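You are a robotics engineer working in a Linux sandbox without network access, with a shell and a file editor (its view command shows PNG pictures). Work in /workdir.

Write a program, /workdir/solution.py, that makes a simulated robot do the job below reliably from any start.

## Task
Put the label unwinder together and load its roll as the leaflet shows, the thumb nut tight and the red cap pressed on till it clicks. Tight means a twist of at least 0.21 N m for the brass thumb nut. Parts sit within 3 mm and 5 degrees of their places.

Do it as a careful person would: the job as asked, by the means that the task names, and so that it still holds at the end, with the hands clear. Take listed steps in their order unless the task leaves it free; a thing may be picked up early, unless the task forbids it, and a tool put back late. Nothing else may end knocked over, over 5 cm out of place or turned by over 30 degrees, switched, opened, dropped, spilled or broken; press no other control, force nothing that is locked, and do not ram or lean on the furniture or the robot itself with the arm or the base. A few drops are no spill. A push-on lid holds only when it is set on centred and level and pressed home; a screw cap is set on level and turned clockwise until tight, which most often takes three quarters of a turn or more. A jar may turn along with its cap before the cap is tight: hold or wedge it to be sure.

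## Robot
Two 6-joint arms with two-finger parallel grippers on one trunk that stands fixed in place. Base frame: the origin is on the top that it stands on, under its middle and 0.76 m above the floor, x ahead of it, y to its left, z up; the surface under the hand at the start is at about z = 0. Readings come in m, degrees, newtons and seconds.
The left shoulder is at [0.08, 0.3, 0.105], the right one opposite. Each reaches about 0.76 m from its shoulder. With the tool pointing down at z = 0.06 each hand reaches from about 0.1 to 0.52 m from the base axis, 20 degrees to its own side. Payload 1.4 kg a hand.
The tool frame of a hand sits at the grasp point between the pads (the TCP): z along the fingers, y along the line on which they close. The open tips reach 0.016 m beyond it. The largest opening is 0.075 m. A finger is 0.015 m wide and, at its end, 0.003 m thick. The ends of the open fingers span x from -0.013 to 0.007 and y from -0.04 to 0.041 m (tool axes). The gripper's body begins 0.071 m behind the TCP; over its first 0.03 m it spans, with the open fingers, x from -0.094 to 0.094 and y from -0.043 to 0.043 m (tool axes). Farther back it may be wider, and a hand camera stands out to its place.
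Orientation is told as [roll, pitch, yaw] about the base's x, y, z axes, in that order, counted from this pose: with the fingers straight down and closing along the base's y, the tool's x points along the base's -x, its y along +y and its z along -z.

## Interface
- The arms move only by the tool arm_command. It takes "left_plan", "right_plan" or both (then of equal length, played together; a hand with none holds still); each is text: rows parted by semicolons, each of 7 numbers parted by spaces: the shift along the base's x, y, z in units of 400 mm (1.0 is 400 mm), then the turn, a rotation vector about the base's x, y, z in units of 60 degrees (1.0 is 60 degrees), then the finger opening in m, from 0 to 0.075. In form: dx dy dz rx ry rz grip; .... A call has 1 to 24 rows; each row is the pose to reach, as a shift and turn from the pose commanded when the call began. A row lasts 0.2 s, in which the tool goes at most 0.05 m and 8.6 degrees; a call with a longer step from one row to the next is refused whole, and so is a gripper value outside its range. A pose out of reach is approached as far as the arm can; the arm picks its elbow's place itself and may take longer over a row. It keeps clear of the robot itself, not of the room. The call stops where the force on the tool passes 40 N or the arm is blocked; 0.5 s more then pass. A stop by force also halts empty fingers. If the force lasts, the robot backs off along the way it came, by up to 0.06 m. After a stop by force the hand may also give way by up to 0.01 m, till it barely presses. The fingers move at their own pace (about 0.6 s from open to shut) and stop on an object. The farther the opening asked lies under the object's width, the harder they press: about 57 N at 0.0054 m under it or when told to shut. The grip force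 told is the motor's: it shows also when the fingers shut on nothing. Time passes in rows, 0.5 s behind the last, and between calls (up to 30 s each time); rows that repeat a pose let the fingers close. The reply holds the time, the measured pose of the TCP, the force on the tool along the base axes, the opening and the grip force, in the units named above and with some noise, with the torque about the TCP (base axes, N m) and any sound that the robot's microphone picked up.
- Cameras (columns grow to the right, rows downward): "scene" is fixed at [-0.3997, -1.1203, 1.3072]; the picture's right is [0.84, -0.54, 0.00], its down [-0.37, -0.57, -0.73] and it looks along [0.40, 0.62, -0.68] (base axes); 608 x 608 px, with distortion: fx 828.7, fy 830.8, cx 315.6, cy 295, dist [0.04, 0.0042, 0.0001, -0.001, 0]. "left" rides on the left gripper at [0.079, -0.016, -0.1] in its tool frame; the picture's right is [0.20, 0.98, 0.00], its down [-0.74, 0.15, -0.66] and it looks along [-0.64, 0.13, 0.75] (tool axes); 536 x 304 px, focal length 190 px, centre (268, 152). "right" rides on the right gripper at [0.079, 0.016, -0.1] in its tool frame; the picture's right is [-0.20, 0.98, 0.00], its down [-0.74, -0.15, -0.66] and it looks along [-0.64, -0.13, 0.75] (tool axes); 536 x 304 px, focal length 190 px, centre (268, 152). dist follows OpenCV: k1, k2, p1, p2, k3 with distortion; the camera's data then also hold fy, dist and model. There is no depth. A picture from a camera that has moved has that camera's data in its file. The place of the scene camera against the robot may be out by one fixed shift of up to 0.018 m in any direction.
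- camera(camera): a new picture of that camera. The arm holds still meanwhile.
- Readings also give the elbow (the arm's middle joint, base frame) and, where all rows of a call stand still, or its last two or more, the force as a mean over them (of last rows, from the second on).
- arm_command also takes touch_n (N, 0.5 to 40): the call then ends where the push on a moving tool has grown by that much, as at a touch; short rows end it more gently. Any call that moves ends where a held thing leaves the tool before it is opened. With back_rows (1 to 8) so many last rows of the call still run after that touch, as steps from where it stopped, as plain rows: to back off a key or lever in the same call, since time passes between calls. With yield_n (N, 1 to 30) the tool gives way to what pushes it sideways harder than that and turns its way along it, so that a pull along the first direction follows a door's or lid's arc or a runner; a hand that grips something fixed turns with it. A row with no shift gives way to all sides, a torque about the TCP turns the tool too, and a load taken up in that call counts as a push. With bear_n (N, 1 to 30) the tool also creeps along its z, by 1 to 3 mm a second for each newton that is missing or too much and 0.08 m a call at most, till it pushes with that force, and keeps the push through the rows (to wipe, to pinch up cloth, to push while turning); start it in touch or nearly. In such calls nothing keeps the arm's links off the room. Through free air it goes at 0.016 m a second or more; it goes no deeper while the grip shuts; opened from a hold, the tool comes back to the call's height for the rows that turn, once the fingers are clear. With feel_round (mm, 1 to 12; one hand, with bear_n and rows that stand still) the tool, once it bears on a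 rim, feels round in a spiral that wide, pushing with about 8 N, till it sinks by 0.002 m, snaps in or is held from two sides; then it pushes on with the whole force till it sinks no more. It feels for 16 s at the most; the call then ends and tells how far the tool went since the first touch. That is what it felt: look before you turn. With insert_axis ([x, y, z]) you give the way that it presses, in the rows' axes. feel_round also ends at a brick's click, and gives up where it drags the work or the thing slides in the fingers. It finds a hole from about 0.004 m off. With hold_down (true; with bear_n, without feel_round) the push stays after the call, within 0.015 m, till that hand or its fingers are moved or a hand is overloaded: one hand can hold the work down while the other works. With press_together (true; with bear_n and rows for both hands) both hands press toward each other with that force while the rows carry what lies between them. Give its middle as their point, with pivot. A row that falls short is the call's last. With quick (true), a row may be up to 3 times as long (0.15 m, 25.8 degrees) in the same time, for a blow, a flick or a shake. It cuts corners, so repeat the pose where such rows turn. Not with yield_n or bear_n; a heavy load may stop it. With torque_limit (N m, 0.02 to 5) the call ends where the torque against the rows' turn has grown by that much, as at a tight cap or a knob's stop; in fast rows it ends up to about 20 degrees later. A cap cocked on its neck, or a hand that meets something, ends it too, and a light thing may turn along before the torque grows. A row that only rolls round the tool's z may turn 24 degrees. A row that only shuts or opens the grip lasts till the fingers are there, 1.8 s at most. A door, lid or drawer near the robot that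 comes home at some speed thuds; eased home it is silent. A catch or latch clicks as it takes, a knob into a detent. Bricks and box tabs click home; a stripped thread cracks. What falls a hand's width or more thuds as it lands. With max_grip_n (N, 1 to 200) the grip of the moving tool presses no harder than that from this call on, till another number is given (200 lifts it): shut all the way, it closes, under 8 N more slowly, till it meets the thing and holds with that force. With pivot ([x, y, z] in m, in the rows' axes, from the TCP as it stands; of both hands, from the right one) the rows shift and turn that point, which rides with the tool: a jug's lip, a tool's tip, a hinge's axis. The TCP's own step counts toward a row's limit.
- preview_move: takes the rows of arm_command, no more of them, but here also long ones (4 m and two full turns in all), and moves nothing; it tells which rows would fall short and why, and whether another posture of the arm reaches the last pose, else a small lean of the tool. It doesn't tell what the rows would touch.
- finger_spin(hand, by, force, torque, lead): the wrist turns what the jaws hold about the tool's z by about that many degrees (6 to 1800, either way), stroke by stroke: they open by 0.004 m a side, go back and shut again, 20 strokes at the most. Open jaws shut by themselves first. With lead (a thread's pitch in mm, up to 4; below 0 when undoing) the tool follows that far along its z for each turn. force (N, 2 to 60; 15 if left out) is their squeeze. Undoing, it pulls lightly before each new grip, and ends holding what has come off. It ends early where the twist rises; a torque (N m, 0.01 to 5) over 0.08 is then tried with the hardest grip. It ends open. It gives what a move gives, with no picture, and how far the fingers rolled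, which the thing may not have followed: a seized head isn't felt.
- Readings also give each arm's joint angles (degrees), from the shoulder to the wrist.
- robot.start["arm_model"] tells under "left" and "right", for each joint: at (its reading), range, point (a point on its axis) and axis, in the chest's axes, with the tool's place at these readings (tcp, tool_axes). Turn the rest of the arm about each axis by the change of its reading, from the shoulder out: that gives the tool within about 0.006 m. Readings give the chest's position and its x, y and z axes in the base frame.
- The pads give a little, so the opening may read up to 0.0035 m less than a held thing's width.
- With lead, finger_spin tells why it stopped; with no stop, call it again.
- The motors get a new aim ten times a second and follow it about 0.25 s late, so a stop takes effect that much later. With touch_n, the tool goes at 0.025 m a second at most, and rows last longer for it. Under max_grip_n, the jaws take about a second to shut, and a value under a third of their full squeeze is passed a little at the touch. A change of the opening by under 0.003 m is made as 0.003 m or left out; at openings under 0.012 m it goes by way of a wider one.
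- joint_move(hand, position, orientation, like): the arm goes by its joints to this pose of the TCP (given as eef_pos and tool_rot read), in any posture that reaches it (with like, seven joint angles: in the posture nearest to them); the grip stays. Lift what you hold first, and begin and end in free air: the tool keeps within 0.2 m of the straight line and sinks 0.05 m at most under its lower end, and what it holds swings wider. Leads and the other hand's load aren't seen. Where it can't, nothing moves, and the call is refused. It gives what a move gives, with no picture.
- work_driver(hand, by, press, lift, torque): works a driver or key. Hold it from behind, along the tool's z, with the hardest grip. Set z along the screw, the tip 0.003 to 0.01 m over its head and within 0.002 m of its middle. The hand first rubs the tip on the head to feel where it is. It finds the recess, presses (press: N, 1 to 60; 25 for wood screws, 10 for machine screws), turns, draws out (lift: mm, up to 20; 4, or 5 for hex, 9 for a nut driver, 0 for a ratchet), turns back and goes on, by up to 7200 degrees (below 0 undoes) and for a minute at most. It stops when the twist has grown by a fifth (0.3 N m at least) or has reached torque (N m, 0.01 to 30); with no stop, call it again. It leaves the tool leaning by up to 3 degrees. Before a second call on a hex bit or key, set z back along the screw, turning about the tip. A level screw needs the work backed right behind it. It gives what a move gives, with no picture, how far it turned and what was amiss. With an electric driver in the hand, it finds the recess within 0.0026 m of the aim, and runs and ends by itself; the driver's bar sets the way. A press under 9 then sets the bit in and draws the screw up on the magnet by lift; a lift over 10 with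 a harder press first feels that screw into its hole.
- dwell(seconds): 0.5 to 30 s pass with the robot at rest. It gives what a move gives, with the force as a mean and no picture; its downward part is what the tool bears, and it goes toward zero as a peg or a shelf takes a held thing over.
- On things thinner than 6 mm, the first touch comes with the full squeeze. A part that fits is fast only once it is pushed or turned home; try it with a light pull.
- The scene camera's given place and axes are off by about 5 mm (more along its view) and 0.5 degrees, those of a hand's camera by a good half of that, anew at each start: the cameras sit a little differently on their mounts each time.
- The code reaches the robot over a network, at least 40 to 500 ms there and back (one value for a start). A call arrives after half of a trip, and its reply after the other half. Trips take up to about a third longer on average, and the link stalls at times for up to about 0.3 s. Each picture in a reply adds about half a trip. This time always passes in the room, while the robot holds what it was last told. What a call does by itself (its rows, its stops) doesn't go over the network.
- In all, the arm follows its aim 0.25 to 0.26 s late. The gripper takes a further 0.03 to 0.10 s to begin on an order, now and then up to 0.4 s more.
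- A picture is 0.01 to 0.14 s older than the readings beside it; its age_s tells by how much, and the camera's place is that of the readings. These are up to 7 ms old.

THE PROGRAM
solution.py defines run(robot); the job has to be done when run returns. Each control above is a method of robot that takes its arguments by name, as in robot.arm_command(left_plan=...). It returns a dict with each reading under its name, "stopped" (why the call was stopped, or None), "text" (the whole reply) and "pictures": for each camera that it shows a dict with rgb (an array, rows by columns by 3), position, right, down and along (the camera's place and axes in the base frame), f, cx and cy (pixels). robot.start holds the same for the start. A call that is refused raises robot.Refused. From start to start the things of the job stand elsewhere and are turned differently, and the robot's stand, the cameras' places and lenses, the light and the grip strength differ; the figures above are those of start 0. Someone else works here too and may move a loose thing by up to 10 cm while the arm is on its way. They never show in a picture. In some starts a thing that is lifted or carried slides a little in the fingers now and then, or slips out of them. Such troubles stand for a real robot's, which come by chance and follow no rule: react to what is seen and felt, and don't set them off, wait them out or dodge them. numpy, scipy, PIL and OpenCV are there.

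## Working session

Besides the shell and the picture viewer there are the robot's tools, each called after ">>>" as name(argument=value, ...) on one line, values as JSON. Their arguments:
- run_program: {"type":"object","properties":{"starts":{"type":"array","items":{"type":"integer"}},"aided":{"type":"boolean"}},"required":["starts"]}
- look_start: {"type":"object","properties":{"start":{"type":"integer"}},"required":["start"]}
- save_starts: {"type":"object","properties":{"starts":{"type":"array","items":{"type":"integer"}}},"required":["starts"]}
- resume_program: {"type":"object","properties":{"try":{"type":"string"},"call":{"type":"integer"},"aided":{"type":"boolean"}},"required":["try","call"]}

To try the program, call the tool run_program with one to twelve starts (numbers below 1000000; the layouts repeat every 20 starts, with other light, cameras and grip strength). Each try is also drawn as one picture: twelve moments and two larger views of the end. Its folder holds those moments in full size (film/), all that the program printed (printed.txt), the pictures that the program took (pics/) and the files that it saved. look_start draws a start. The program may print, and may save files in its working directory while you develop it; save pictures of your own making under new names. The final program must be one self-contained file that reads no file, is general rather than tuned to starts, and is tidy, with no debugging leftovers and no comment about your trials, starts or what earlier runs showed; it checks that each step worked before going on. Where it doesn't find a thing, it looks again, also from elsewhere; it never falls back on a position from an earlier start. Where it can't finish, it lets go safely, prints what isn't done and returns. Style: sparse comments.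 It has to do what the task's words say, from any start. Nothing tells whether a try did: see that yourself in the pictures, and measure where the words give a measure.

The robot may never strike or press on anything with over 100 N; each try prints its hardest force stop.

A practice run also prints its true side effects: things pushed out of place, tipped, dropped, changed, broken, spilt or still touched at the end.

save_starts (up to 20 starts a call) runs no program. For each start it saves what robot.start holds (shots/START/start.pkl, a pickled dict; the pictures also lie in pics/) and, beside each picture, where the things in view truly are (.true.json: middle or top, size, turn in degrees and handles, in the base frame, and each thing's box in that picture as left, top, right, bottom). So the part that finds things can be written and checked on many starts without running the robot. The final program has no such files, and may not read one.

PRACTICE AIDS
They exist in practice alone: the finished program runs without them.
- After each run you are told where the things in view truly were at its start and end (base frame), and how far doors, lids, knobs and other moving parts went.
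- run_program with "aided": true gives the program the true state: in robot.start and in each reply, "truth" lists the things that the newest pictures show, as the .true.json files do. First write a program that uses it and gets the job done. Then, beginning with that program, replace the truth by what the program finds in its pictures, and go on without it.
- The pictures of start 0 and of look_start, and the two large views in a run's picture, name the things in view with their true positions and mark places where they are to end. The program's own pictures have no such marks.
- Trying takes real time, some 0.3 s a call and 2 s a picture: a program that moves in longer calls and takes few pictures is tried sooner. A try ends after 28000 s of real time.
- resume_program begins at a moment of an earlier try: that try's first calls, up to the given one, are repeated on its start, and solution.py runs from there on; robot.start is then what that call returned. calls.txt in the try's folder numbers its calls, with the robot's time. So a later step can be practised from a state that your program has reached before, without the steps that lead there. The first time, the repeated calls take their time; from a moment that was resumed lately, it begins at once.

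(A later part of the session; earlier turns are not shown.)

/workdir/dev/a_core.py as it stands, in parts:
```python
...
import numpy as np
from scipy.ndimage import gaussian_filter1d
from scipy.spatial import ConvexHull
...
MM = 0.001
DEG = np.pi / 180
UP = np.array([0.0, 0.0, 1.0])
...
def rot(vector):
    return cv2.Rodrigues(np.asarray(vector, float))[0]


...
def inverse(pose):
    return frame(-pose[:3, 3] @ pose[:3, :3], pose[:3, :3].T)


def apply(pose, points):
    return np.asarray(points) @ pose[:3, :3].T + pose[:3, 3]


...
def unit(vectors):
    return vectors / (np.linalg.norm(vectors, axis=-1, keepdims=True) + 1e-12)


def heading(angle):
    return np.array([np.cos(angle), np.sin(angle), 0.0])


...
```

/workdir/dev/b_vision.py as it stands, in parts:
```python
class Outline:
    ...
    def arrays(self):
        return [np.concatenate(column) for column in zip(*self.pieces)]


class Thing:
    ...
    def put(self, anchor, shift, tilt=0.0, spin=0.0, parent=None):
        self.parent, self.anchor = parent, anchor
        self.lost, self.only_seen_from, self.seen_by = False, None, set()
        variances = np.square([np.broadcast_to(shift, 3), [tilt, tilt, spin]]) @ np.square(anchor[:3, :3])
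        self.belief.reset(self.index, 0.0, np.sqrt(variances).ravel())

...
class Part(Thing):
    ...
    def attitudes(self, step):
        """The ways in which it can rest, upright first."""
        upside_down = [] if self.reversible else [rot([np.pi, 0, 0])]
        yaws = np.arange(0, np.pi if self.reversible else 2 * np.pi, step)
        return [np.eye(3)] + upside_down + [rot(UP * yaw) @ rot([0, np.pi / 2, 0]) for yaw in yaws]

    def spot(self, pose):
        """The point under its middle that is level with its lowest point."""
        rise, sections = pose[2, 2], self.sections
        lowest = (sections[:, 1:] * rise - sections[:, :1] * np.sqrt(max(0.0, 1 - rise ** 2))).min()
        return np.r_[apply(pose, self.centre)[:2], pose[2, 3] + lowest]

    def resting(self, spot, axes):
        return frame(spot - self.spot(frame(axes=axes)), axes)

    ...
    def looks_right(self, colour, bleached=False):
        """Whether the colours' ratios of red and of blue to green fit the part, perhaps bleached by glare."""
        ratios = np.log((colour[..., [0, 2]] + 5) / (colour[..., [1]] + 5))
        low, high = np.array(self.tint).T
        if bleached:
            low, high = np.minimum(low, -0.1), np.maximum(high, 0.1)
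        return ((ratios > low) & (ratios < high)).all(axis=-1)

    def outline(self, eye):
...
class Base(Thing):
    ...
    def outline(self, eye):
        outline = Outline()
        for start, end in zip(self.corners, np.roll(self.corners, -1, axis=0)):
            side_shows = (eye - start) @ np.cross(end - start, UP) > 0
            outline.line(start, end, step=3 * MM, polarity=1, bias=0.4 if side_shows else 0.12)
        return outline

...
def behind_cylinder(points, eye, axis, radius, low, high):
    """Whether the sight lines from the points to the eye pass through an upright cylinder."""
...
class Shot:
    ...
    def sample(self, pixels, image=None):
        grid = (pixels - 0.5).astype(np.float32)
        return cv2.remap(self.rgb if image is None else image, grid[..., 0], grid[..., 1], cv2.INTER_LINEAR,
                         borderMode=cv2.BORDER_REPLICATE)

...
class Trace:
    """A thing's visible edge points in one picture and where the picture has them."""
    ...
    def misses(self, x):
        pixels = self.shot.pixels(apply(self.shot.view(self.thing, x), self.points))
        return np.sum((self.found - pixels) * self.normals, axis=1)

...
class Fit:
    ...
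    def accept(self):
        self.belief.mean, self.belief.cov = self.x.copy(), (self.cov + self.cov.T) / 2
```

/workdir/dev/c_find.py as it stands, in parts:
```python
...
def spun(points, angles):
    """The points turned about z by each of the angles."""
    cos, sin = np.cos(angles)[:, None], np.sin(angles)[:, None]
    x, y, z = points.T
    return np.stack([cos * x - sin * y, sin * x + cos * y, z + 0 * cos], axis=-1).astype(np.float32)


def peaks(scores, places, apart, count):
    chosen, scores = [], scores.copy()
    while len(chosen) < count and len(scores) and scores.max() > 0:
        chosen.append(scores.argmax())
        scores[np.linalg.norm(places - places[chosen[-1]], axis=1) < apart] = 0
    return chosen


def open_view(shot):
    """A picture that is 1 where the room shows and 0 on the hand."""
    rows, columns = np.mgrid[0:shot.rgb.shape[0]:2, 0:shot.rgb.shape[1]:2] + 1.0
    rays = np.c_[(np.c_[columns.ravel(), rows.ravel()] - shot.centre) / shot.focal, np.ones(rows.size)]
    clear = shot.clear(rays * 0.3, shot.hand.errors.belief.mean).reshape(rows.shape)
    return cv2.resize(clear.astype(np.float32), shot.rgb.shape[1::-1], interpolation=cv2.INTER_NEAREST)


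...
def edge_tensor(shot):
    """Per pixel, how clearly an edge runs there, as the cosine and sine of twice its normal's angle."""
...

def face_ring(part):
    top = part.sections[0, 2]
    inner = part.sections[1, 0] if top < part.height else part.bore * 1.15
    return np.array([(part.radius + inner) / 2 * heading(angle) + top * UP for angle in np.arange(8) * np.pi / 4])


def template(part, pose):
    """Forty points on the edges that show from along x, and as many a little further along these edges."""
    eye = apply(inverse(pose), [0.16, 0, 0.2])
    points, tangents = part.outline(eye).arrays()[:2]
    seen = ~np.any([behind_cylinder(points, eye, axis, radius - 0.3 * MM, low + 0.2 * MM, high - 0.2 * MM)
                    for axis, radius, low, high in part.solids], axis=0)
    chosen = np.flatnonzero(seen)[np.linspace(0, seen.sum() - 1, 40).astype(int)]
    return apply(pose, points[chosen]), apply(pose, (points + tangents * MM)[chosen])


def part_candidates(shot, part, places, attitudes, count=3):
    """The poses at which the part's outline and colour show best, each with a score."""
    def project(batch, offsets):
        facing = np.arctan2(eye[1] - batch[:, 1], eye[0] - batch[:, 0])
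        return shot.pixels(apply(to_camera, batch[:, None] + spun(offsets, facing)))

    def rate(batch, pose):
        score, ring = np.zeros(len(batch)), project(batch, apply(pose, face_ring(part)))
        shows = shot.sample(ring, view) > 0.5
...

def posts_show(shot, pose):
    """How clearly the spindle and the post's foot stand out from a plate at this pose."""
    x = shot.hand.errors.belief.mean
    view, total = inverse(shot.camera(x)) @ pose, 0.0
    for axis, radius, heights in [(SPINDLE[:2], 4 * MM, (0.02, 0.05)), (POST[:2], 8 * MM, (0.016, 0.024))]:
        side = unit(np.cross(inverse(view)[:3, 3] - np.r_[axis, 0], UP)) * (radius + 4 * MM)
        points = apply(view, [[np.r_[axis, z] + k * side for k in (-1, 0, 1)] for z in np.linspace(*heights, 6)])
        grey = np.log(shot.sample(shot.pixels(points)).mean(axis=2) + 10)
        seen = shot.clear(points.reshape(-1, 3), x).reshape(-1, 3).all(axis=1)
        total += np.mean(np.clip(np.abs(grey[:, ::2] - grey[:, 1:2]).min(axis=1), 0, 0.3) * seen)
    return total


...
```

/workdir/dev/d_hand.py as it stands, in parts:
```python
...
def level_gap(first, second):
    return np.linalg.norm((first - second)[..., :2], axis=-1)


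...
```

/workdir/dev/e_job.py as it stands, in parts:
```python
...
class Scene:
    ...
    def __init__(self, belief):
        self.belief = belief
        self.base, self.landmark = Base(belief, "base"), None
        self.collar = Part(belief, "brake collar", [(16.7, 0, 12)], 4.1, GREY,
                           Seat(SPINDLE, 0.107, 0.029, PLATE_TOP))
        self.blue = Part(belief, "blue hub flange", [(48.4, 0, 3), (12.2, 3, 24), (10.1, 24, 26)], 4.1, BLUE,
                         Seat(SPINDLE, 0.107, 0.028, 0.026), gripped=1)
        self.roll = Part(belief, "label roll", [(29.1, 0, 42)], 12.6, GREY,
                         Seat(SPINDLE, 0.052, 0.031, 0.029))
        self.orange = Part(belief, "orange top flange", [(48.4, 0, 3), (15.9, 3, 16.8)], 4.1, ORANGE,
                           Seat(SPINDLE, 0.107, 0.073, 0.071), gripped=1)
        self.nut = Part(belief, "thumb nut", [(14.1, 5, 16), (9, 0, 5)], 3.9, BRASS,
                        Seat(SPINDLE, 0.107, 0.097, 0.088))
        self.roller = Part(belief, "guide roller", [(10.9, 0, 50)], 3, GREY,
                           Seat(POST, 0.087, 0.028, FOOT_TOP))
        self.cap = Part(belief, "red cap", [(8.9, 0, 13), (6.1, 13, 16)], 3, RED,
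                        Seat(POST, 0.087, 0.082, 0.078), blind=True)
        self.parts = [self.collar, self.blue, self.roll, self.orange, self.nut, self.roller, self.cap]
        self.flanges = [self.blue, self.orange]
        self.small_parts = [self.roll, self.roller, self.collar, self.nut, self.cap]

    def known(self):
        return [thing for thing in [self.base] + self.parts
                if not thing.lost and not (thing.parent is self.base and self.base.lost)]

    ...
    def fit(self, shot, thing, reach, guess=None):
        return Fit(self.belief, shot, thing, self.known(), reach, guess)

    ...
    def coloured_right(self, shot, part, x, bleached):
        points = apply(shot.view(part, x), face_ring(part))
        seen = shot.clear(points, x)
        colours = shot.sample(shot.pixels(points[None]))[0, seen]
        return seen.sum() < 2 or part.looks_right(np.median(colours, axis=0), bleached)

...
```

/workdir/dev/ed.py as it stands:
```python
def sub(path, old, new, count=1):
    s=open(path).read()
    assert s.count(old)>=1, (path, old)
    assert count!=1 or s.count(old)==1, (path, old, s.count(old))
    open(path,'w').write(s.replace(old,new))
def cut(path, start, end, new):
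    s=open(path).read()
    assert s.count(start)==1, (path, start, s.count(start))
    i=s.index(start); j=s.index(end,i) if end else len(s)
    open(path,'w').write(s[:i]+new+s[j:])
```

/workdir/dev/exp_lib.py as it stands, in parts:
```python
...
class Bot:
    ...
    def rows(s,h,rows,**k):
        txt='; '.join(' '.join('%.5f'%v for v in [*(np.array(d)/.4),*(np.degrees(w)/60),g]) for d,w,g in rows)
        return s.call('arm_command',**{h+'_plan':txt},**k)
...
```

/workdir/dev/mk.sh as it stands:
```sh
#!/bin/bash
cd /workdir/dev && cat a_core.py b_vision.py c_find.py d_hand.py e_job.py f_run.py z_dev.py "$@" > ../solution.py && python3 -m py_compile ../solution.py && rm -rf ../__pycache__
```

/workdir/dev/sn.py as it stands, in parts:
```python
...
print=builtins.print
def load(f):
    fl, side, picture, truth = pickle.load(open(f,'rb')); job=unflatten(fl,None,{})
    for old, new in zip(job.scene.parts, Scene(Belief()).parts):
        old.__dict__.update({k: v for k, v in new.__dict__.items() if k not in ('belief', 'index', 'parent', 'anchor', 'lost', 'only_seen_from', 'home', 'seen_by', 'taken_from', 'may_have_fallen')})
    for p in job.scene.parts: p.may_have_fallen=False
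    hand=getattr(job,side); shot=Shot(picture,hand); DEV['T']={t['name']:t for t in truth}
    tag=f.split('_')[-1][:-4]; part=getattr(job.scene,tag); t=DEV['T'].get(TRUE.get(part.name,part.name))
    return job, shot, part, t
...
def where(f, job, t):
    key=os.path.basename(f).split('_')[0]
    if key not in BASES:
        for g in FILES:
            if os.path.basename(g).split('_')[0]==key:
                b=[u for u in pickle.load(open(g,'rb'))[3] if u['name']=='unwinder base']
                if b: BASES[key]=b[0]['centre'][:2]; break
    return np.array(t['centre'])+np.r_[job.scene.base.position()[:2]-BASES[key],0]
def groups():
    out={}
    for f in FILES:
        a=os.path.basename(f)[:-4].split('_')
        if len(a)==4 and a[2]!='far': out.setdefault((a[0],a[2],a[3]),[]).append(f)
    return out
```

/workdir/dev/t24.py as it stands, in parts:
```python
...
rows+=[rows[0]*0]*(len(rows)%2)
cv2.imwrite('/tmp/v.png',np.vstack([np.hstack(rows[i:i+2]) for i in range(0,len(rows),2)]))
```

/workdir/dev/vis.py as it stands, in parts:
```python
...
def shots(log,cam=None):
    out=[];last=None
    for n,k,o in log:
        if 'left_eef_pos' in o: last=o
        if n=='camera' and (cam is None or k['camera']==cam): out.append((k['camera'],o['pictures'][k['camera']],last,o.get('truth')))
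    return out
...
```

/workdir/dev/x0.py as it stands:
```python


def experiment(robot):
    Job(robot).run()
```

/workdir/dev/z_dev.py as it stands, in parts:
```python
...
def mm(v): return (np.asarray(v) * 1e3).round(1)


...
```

```bash
cd /workdir/dev && python3 - <<'E'
from ed import *
cut('c_find.py','def part_candidates','def posts_show','''def part_scores(shot, part, spots, attitudes):
    """How well the part's outline and colour show at each spot, for each attitude as seen from along x."""
    def project(batch, offsets):
        facing = np.arctan2(eye[1] - batch[:, 1], eye[0] - batch[:, 0])
        return shot.pixels(apply(to_camera, batch[:, None] + spun(offsets, facing)))

    def rate(batch, pose):
        score, ring = np.zeros(len(batch)), project(batch, apply(pose, face_ring(part, pose)))
        shows = shot.sample(ring, view) > 0.5
        colour = (shot.sample(ring) * shows[..., None]).sum(axis=1) / np.maximum(shows.sum(axis=1), 1)[:, None]
        likely = part.looks_right(colour, bleached=True) & (shows.sum(axis=1) >= 4)
        if not likely.any():
            return score
        batch, colour = batch[likely], colour[likely]
        pixels, ahead = (project(batch, points) for points in template(part, pose))
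        u, v = np.moveaxis(unit(ahead - pixels), -1, 0)
        edges = shot.sample(pixels, tensor)
        match = (edges[..., 0] * (v * v - u * u) - edges[..., 1] * 2 * u * v) * shot.sample(pixels, view)
        score[likely] = match.mean(axis=1) * np.where(part.looks_right(colour), 1, 0.85)
        if abs(pose[2, 2]) > 0.7:
            middle = shot.sample(project(batch, apply(pose, [part.height * (pose[2, 2] > 0) * UP])))[:, 0]
            darkness = np.clip(2 * (1 - (middle.mean(axis=1) + 5) / (colour.mean(axis=1) + 5)), 0, 1)
            score[likely] *= 1 - 0.4 * (darkness if part.blind and pose[2, 2] > 0 else 1 - darkness)
        return score

    camera = shot.camera(shot.hand.errors.belief.mean)
    to_camera, eye = inverse(camera).astype(np.float32), camera[:3, 3]
    view, tensor = open_view(shot), edge_tensor(shot)
    batches = np.array_split(spots.astype(np.float32), len(spots) // 8000 + 1)
    return np.array([np.concatenate([rate(batch, part.resting(np.zeros(3), axes)) for batch in batches])
                     for axes in attitudes])


def facing(shot, spot):
    eye = shot.camera(shot.hand.errors.belief.mean)[:3, 3]
    return rot(UP * np.arctan2(*(eye - spot)[1::-1]))


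def part_candidates(shot, part, spots, attitudes, count=3):
    """The poses at which the part shows best, each with a score."""
    if len(spots):
        scores = part_scores(shot, part, spots, attitudes)
        for i in peaks(scores.max(axis=0), spots, part.radius, count):
            yield scores[:, i].max(), part.resting(spots[i], facing(shot, spots[i]) @ attitudes[scores[:, i].argmax()])


def best_pose(shots, part, spot, attitudes, step):
    """The pose near the spot at which the part shows best in all of the pictures, with its score."""
    grid = np.moveaxis(np.mgrid[-7:8, -7:8, -6:7], 0, -1) * step + spot
    spots, total = grid.reshape(-1, 3), 0.0
    for shot in shots:
        scores = part_scores(shot, part, spots, facing(shot, spot).T @ attitudes).reshape(-1, *grid.shape[:3])
        total = total + (scores + maximum_filter(scores, (1, 3, 3, 3))).reshape(len(attitudes), -1) / 2 / len(shots)
    way, place = np.unravel_index(total.argmax(), total.shape)
    debug('best', part.name, total.max(axis=1).round(2))
    return total.max(), part.resting(spots[place], attitudes[way])


''')
cut('c_find.py','def face_ring','def template','''def face_ring(part, pose):
    """Points on the face that is up."""
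    inner = part.sections[1, 0] if len(part.sections) > 1 else part.bore * 1.15
    height = part.sections[0, 2 if pose[2, 2] > 0 else 1] if abs(pose[2, 2]) > 0.7 else part.sections[0, 1:].mean()
    return np.array([(part.radius + inner) / 2 * heading(angle) + height * UP for angle in np.arange(8) * np.pi / 4])


''')
sub('a_core.py','import gaussian_filter1d','import gaussian_filter1d, maximum_filter')
sub('e_job.py','face_ring(part))','face_ring(part, part.pose(x)))')
E
./mk.sh x0.py; cat > t26.py <<'E'
exec(open('/workdir/dev/sn.py').read())
out=[]
def debug(kind,*a):
    if kind=='best': out[:]=a
rng=np.random.default_rng(0)
for key,fs in list(groups().items())[int(sys.argv[1])::2]:
    if len(sys.argv)>2 and key[2] not in sys.argv[2:]: continue
    job,shot,part,t=load(fs[-1]); shots=[]
    for f in fs:
        _,s,_,tt=load(f); t=t or tt; s.hand=job.right; shots.append(s)
    if not t: continue
    w=where(fs[-1],job,t); floor=0.014 if t['foot_top_z'][0]>.01 else .004; t0=time.time()
    A=part.attitudes(2*MM/max(part.height/2,8*MM)); m=len(A); A+=[rot(heading(a)*20*DEG) for a in np.arange(8)*np.pi/4]
    score,pose=best_pose(shots,part,np.r_[w[:2]+rng.normal(0,.002,2),floor],A,1*MM); sc=out[1]; n=1 if part.reversible else 2
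    tilt=round(np.arccos(pose[2,2])/DEG); bad=abs(tilt-t['tilt'])>15
    print(key[2],key[0],key[1],'true',t['tilt'],'->',tilt,sc[:n],sc[n:m].max(),sc[m:].max(),mm(apply(pose,part.centre)-w).round(),'%.0fs'%(time.time()-t0),'WRONG' if bad else '')
E
cat > par.sh <<'E'
#!/bin/bash
f=$1; shift
(OMP_NUM_THREADS=1 python3 $f 0 "$@" > /tmp/a.txt & OMP_NUM_THREADS=1 python3 $f 1 "$@" > /tmp/b.txt; wait); sort /tmp/a.txt /tmp/b.txt
E
chmod +x par.sh; ./par.sh t26.py
```

```text
cap t1 d0 true 180 -> 180 [0.54 0.82] 0.46 0.53 [-0. -0.  1.] 4s 
cap t1 u true 0 -> 0 [0.74 0.44] 0.47 0.62 [-2. -1.  1.] 3s 
cap t10 d0 true 0 -> 0 [0.81 0.46] 0.46 0.67 [ 0. -0.  1.] 3s 
cap t10 u true 0 -> 0 [0.75 0.46] 0.52 0.62 [ 1. -3.  0.] 4s 
cap t14 d0 true 0 -> 0 [0.79 0.44] 0.45 0.65 [-0. -0.  1.] 3s 
cap t14 u true 0 -> 0 [0.74 0.45] 0.49 0.58 [-3. -1.  1.] 3s 
cap t15 d0 true 0 -> 0 [0.76 0.44] 0.46 0.61 [-4. -4.  1.] 3s 
cap t15 u true 0 -> 0 [0.76 0.46] 0.48 0.61 [-7. -4.  0.] 3s 
cap t17 d0 true 90 -> 0 [0.6  0.35] 0.5 0.56 [ 1. -0.  2.] 3s WRONG
cap t17 u true 0 -> 0 [0.75 0.45] 0.49 0.62 [-1. -3.  1.] 3s 
cap t19 d0 true 180 -> 180 [0.56 0.84] 0.47 0.55 [-1. -1.  1.] 3s 
cap t19 u true 0 -> 0 [0.78 0.47] 0.51 0.64 [ 0. -3.  2.] 3s 
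cap t3 d0 true 0 -> 0 [0.75 0.47] 0.48 0.64 [ 1. -0.  1.] 3s 
cap t3 u true 0 -> 0 [0.74 0.48] 0.51 0.65 [4. 0. 0.] 3s 
cap t8 d0 true 0 -> 0 [0.79 0.44] 0.46 0.67 [ 1. -0.  2.] 4s 
cap t8 u true 0 -> 0 [0.79 0.46] 0.5 0.63 [ 2. -0.  2.] 4s 
collar t1 d0 true 0 -> 0 [0.63] 0.18 0.46 [ 1. -0.  0.] 2s 
collar t14 d0 true 0 -> 0 [0.68] 0.22 0.52 [-2. -2.  1.] 2s 
collar t14 u true 0 -> 0 [0.86] 0.24 0.68 [-3. -1.  1.] 2s 
collar t15 d0 true 0 -> 0 [0.73] 0.22 0.55 [-1. -3.  1.] 2s 
collar t15 u true 0 -> 90 [0.05] 0.17 0.13 [-12.  -7.  14.] 1s WRONG
collar t17 d0 true 0 -> 0 [0.7] 0.24 0.54 [-0. -0.  1.] 2s 
collar t17 u true 0 -> 0 [0.87] 0.26 0.72 [-0. -2.  1.] 2s 
collar t19 d0 true 0 -> 0 [0.76] 0.26 0.63 [-1. -1.  1.] 2s 
collar t19 u true 0 -> 0 [0.87] 0.26 0.75 [-0. -1.  1.] 2s 
collar t3 d0 true 27 -> 20 [0.43] 0.23 0.6 [-0.  1.  0.] 3s 
collar t3 u true 0 -> 0 [0.89] 0.28 0.73 [4. 2. 1.] 2s 
collar t8 d0 true 0 -> 0 [0.73] 0.26 0.58 [1. 1. 1.] 2s 
collar t8 u true 0 -> 0 [0.9] 0.29 0.75 [ 4. -0.  2.] 2s 
nut t1 d0 true 0 -> 0 [0.73 0.49] 0.32 0.7 [-0.  0.  1.] 4s 
nut t1 u true 0 -> 0 [0.79 0.5 ] 0.38 0.73 [-0. -1.  1.] 3s 
nut t10 u true 0 -> 0 [0.73 0.48] 0.32 0.69 [ 0. -3.  0.] 4s 
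nut t14 d0 true 180 -> 0 [0.74 0.71] 0.32 0.66 [-1. -2. -2.] 3s WRONG
nut t14 u true 0 -> 0 [0.8  0.53] 0.38 0.72 [-4. -1.  3.] 3s 
nut t15 d0 true 0 -> 0 [0.8  0.52] 0.33 0.71 [ 1. -1.  1.] 3s 
nut t15 d2 true 180 -> 0 [0.8 0.7] 0.33 0.74 [ 0. -0. -2.] 3s WRONG
nut t15 u true 0 -> 0 [0.81 0.57] 0.35 0.72 [-7. -3.  1.] 3s 
nut t17 d0 true 0 -> 0 [0.8  0.47] 0.33 0.74 [ 1. -0.  1.] 3s 
nut t17 d1 true 180 -> 0 [0.66 0.59] 0.27 0.6 [-0. -0. -2.] 3s WRONG
nut t17 u true 0 -> 0 [0.78 0.5 ] 0.37 0.72 [-2. -2.  2.] 3s 
nut t19 d0 true 180 -> 0 [0.74 0.69] 0.29 0.67 [-0. -1. -2.] 3s WRONG
nut t19 u true 0 -> 0 [0.79 0.5 ] 0.38 0.71 [ 1. -3.  0.] 3s 
nut t3 d0 true 0 -> 0 [0.78 0.47] 0.31 0.74 [0. 0. 2.] 4s 
nut t3 u true 0 -> 0 [0.84 0.59] 0.4 0.75 [4. 1. 0.] 3s 
nut t8 d0 true 180 -> 0 [0.71 0.66] 0.27 0.66 [ 1.  1. -1.] 4s WRONG
nut t8 u true 0 -> 0 [0.81 0.5 ] 0.39 0.73 [5. 1. 2.] 3s 
roller t15 d0 true 90 -> 90 [0.07] 0.62 0.14 [-2. -3.  2.] 4s 
roller t15 u true 0 -> 0 [0.58] 0.14 0.36 [-6. -4.  1.] 4s 
roller t17 d0 true 0 -> 0 [0.73] 0.24 0.52 [-0. -1.  2.] 4s 
roller t17 d3 true 90 -> 90 [0.11] 0.44 0.19 [ 0. -1.  1.] 4s 
roller t17 u true 0 -> 0 [0.69] 0.14 0.35 [-2. -2.  3.] 4s 
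roller t19 d0 true 90 -> 90 [0.1] 0.63 0.16 [-0. -1.  1.] 5s 
roller t19 u true 0 -> 0 [0.6] 0.15 0.31 [ 2. -2.  1.] 4s 
roller t3 d0 true 0 -> 0 [0.73] 0.21 0.36 [2. 1. 2.] 6s 
roller t3 d2 true 90 -> 90 [0.06] 0.58 0.15 [1. 0. 2.] 4s 
roller t3 u true 0 -> 0 [0.64] 0.17 0.29 [6. 3. 1.] 4s 
roller t8 d0 true 90 -> 90 [0.11] 0.61 0.17 [0. 3. 3.] 4s 
roller t8 u true 0 -> 0 [0.64] 0.14 0.33 [5. 1. 2.] 4s 
```

```bash
cd /workdir/dev && cat >> sn.py <<'E'
def group(fs):
    job,shot,part,t=load(fs[-1]); shots=[]
    for f in fs:
        _,s,_,tt=load(f); t=t or tt; s.hand=job.right; shots.append(s)
    return job,shots,part,t
def resize(part,sections,bore=None):
    part.sections=np.array(sections)*MM; part.solids=[(np.zeros(2),*s) for s in part.sections]
    if bore: part.bore=bore*MM
def draw(shot,thing,x,others,label,size=64,k=5):
    tr=Trace(shot,thing,others,x,1.5)
    pts=shot.pixels(apply(shot.view(thing,x),tr.points)); u=shot.pixels(apply(shot.view(thing,x),thing.centre))
    im=cv2.getRectSubPix(shot.rgb[:,:,::-1].astype(np.uint8),(size,size),tuple(map(float,u-.5)))
    im=cv2.resize((255*(im/255)**.75).astype(np.uint8),None,fx=k,fy=k,interpolation=cv2.INTER_CUBIC)
    for p,e,st in zip(pts,tr.misses(x),tr.strength):
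        cv2.circle(im,tuple(int(v) for v in np.round(((p-u+size/2)*k-.5)*16)),16,(0,255,0) if abs(e)<.9 and st>2 else (255,0,255),-1,cv2.LINE_AA,4)
    cv2.putText(im,label,(3,14),0,.5,(0,255,255),1); return im
E
cat > t27.py <<'E'
exec(open('/workdir/dev/sn.py').read())
def debug(*a): pass
G=groups(); rows=[]
keys=[('t15','d2','nut'),('t8','d0','nut'),('t19','d0','nut')]
data=[(group(G[k]),G[k]) for k in keys]
for r in (6.5,7,7.5,8):
  line=[]
  for h in (4,5,6):
    sc=[]
    for (job,shots,part,t),fs in data:
        resize(part,[(14.1,h,16),(r,0,h)]); w=where(fs[-1],job,t)
        sc.append(best_pose(shots,part,w-[0,0,.008],[rot([np.pi,0,0])],.7*MM)[0])
    line.append('%.3f'%np.mean(sc))
  print(r,*line)
for k in keys[:2]+[('t17','d0','cap'),('t19','d0','cap'),('t17','u','cap')]:
    job,shots,part,t=group(G[k]); w=where(G[k][-1],job,t)
    if k[2]=='nut': resize(part,[(14.1,5,16),(7,0,5)])
    A=part.attitudes(.2); A=A[1:2] if t['tilt']>150 else A[2:] if t['tilt']>45 else A[:1]
    s,pose=best_pose(shots,part,w-[0,0,.008],A,MM); part.put(pose,1.5*MM,2*DEG,5*DEG*(t['tilt']==90))
    for shot in shots: job.scene.fit(shot,part,2.5).accept()
    rows.append(np.hstack([draw(s,part,job.belief.mean,job.scene.known(),'',48,5) for s in shots]))
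cv2.imwrite('/tmp/v.png',np.vstack(rows))
E
python3 t27.py
```

```text
6.5 0.775 0.728 0.720
7 0.754 0.704 0.697
7.5 0.751 0.703 0.701
8 0.748 0.700 0.695
```

View /tmp/v.png

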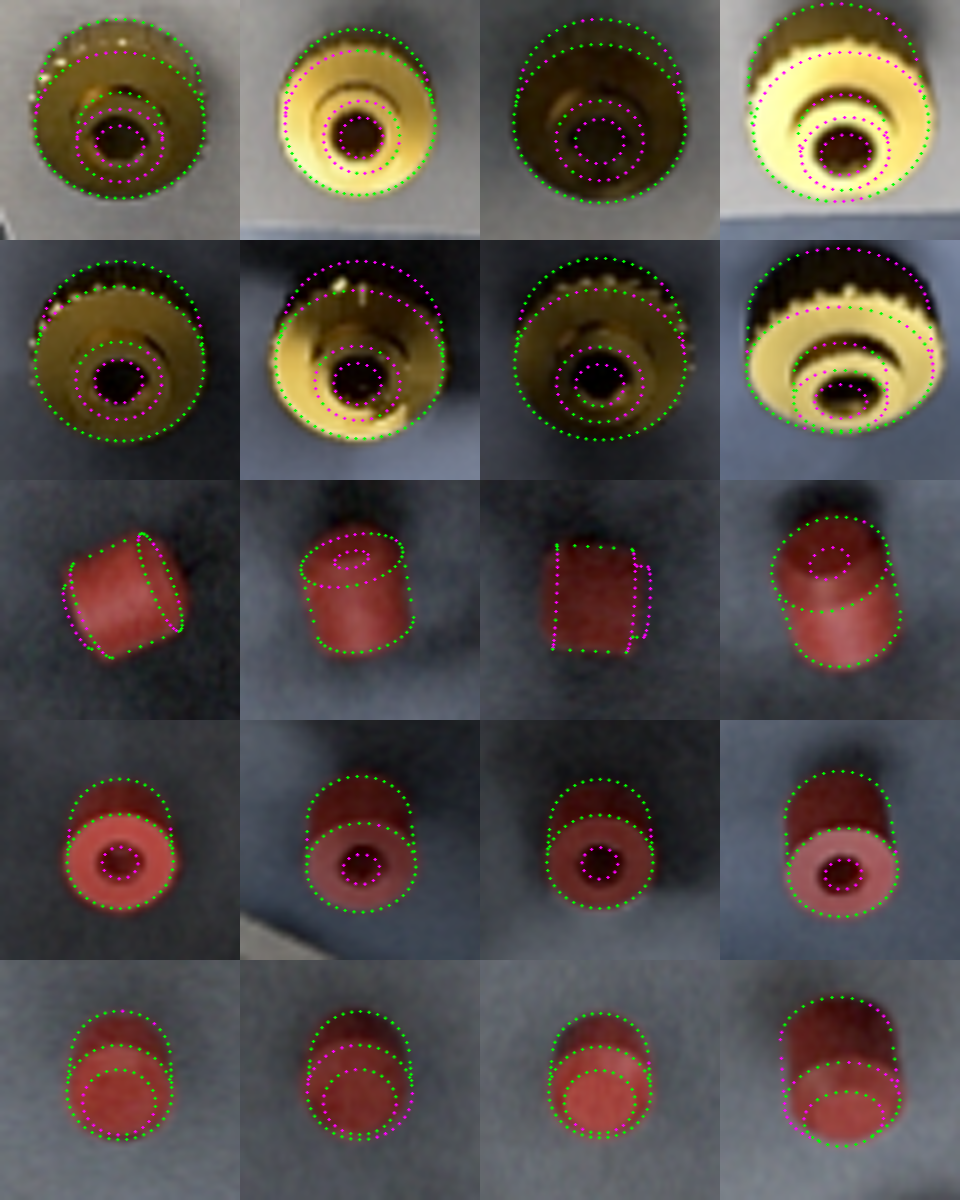

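```bash
cd /workdir/dev && python3 - <<'E'
from ed import *
cut('c_find.py','def face_ring','def part_scores','''def face_ring(part, steepness):
    """Points on the face that shows from this steeply along the axis, or else half way along the part."""
    inner = part.sections[1, 0] if len(part.sections) > 1 else part.bore * 1.15
    height = np.interp(steepness, [-0.35, 0.35], part.sections[0, 1:])
    return np.array([(part.radius + inner) / 2 * heading(angle) + height * UP for angle in np.arange(8) * np.pi / 4])


def template(part, eye):
    """Forty points on the edges that show from the eye, and as many a little further along these edges."""
    points, tangents = part.outline(eye).arrays()[:2]
    seen = ~np.any([behind_cylinder(points, eye, axis, radius - 0.3 * MM, low + 0.2 * MM, high - 0.2 * MM)
                    for axis, radius, low, high in part.solids], axis=0)
    chosen = np.flatnonzero(seen)[np.linspace(0, seen.sum() - 1, 40).astype(int)]
    return points[chosen], (points + tangents * MM)[chosen]


''')
sub('c_find.py','''        score, ring = np.zeros(len(batch)), project(batch, apply(pose, face_ring(part, pose)))
''','''        local_eye = apply(inverse(pose), [np.median(level_gap(batch, eye)), 0, eye[2] - batch[0, 2]])
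        steepness = unit(local_eye)[2]
        score, ring = np.zeros(len(batch)), project(batch, apply(pose, face_ring(part, steepness)))
''')
sub('c_find.py','(project(batch, points) for points in template(part, pose))','(project(batch, apply(pose, points)) for points in template(part, local_eye))')
sub('c_find.py','''        if abs(pose[2, 2]) > 0.7:
            middle = shot.sample(project(batch, apply(pose, [part.height * (pose[2, 2] > 0) * UP])))[:, 0]''','''        if abs(steepness) > 0.35:
            middle = shot.sample(project(batch, apply(pose, [part.height * (steepness > 0) * UP])))[:, 0]''')
sub('c_find.py','part.blind and pose[2, 2] > 0 else','part.blind and steepness > 0 else')
sub('e_job.py','''        points = apply(shot.view(part, x), face_ring(part, part.pose(x)))
''','''        view = shot.view(part, x)
        points = apply(view, face_ring(part, unit(inverse(view)[:3, 3])[2]))
''')
sub('e_job.py','[(14.1, 5, 16), (9, 0, 5)], 3.9','[(14.1, 4.3, 16), (8, 0, 4.3)], 4.1')
sub('e_job.py','[(8.9, 0, 13), (6.1, 13, 16)], 3,','[(8.9, 0, 13), (6.1, 13, 16)], 3.8,')
E
./mk.sh x0.py; ./par.sh t26.py cap nut | grep -v "t1[49] u\|t[38] u"
```

```text
cap t1 d0 true 180 -> 180 [0.53 0.82] 0.44 0.53 [-0. -0.  1.] 3s 
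cap t1 u true 0 -> 0 [0.74 0.42] 0.45 0.63 [-1. -1.  1.] 3s 
cap t10 d0 true 0 -> 0 [0.8  0.45] 0.44 0.68 [ 0. -0.  1.] 3s 
cap t10 u true 0 -> 0 [0.74 0.45] 0.49 0.63 [ 1. -2.  1.] 3s 
cap t14 d0 true 0 -> 0 [0.79 0.43] 0.43 0.65 [-0. -0.  1.] 3s 
cap t15 d0 true 0 -> 0 [0.75 0.42] 0.47 0.61 [-4. -3.  1.] 3s 
cap t15 u true 0 -> 0 [0.76 0.44] 0.46 0.61 [-7. -4.  1.] 3s 
cap t17 d0 true 90 -> 0 [0.59 0.34] 0.44 0.56 [ 0. -0.  2.] 3s WRONG
cap t17 u true 0 -> 0 [0.74 0.42] 0.46 0.63 [-1. -3.  1.] 3s 
cap t19 d0 true 180 -> 180 [0.56 0.85] 0.44 0.55 [-1. -1.  1.] 4s 
cap t3 d0 true 0 -> 0 [0.74 0.46] 0.47 0.66 [1. 0. 1.] 3s 
cap t8 d0 true 0 -> 0 [0.79 0.43] 0.46 0.67 [ 2. -0.  1.] 3s 
nut t1 d0 true 0 -> 0 [0.72 0.56] 0.29 0.72 [-0.  0.  0.] 3s 
nut t1 u true 0 -> 0 [0.8  0.55] 0.32 0.72 [-0. -1.  1.] 3s 
nut t10 u true 0 -> 0 [0.73 0.55] 0.27 0.7 [ 0. -3.  0.] 3s 
nut t14 d0 true 180 -> 180 [0.77 0.77] 0.31 0.66 [-1. -2.  1.] 3s 
nut t15 d0 true 0 -> 0 [0.8  0.59] 0.27 0.73 [ 1. -0.  1.] 3s 
nut t15 d2 true 180 -> 0 [0.81 0.76] 0.31 0.76 [ 0. -1. -2.] 3s WRONG
nut t15 u true 0 -> 0 [0.82 0.63] 0.27 0.73 [-6. -3.  1.] 3s 
nut t17 d0 true 0 -> 0 [0.78 0.55] 0.32 0.74 [-0.  0.  2.] 3s 
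nut t17 d1 true 180 -> 0 [0.67 0.65] 0.24 0.6 [-0. -0. -2.] 3s WRONG
nut t17 u true 0 -> 0 [0.78 0.55] 0.27 0.71 [-2. -1.  2.] 3s 
nut t19 d0 true 180 -> 0 [0.75 0.72] 0.28 0.69 [-0. -1. -2.] 3s WRONG
nut t3 d0 true 0 -> 0 [0.78 0.55] 0.28 0.74 [0. 0. 2.] 3s 
nut t8 d0 true 180 -> 0 [0.72 0.7 ] 0.26 0.66 [ 1.  1. -1.] 3s WRONG
```

```bash
cd /workdir/dev && cat > t27.py <<'E'
exec(open('/workdir/dev/sn.py').read())
def debug(k,*a): print(a[1])
G=groups(); rows=[]
for sec in ([(8.9,0,13),(6.1,13,16)],[(8.9,0,13),(6.1,15.5,16)]):
    k=('t17','d0','cap')
    job,shots,part,t=group(G[k]); w=where(G[k][-1],job,t); print(t)
    resize(part,sec)
    A=part.attitudes(.2)[2:]
    s,pose=best_pose(shots,part,w-[0,0,.008],A,MM); part.put(pose,1.5*MM,2*DEG,5*DEG*(t['tilt']==90)); print(pose[:3,2],[part_scores(s,part,part.spot(pose)[None],[facing(s,w).T@pose[:3,:3]]) for s in shots])
    for shot in shots: job.scene.fit(shot,part,2.5).accept()
    rows.append(np.hstack([draw(s,part,job.belief.mean,job.scene.known(),'',48,5) for s in shots]))
cv2.imwrite('/tmp/v.png',np.vstack(rows))
E
python3 t27.py
```

```text
{'name': 'red post cap', 'centre': [0.322, -0.201, 0.009], 'size': [0.018, 0.018, 0.016], 'yaw': -71.0, 'tilt': 90, 'foot_top_z': [-0.001, 0.019]}
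[0.31 0.37 0.42 0.32 0.27 0.19 0.24 0.28 0.37 0.43 0.41 0.36 0.27 0.26 0.25 0.26 0.28 0.39 0.42 0.27 0.22 0.21 0.22 0.29 0.36 0.41 0.41 0.36 0.28 0.23 0.23 0.28]
[-0.22720209  0.97384763  0.        ] [array([[0.35340338]]), array([[0.49219658]]), array([[0.38761723]]), array([[0.39413313]])]
{'name': 'red post cap', 'centre': [0.322, -0.201, 0.009], 'size': [0.018, 0.018, 0.016], 'yaw': -71.0, 'tilt': 90, 'foot_top_z': [-0.001, 0.019]}
[0.3  0.39 0.42 0.35 0.31 0.22 0.25 0.31 0.39 0.48 0.47 0.39 0.28 0.22 0.25 0.28 0.31 0.45 0.44 0.29 0.23 0.22 0.26 0.3  0.41 0.43 0.4  0.35 0.28 0.26 0.24 0.3 ]
[-0.22720209  0.97384763  0.        ] [array([[0.3780943]]), array([[0.54538178]]), array([[0.38761723]]), array([[0.5581791]])]
```

View /tmp/v.png

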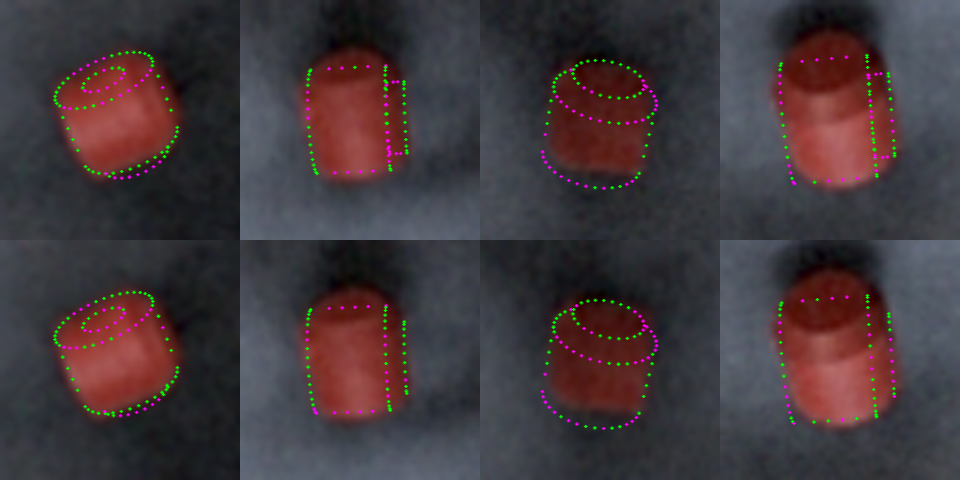

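```bash
cd /workdir/dev && cat > t27.py <<'E'
exec(open('/workdir/dev/sn.py').read())
def debug(k,*a): print(a[1])
G=groups(); rows=[]
for sec in ([(8.9,0,13),(6.1,15.5,16)],[(8.9,0,13),(6.8,15.5,16)]):
    k=('t17','d0','cap')
    job,shots,part,t=group(G[k]); w=where(G[k][-1],job,t)
    resize(part,sec)
    A=part.attitudes(.1)[2+32:2+38]
    s,pose=best_pose(shots,part,w-[0,0,.008],A,MM); part.put(pose,1.5*MM,2*DEG,5*DEG*(t['tilt']==90)); print(pose[:3,2],[part_scores(s,part,part.spot(pose)[None],[facing(s,w).T@pose[:3,:3]]) for s in shots])
    rows.append(np.hstack([draw(s,part,job.belief.mean,job.scene.known(),'',48,6) for s in shots]))
for s in shots: s.rgb=np.repeat(np.linalg.norm(edge_tensor(s),axis=2)[...,None],3,2)*255
rows.append(np.hstack([draw(s,part,job.belief.mean,job.scene.known(),'',48,6) for s in shots]))
cv2.imwrite('/tmp/v.png',np.vstack(rows))
E
python3 t27.py
```

```text
[0.31 0.37 0.45 0.49 0.44 0.38]
[-0.93645669 -0.35078323  0.        ] [array([[0.46831423]]), array([[0.40125281]]), array([[0.46538613]]), array([[0.53402402]])]
[0.29 0.34 0.41 0.46 0.42 0.37]
[-0.93645669 -0.35078323  0.        ] [array([[0.47623937]]), array([[0.3879237]]), array([[0.43662028]]), array([[0.50759516]])]
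```

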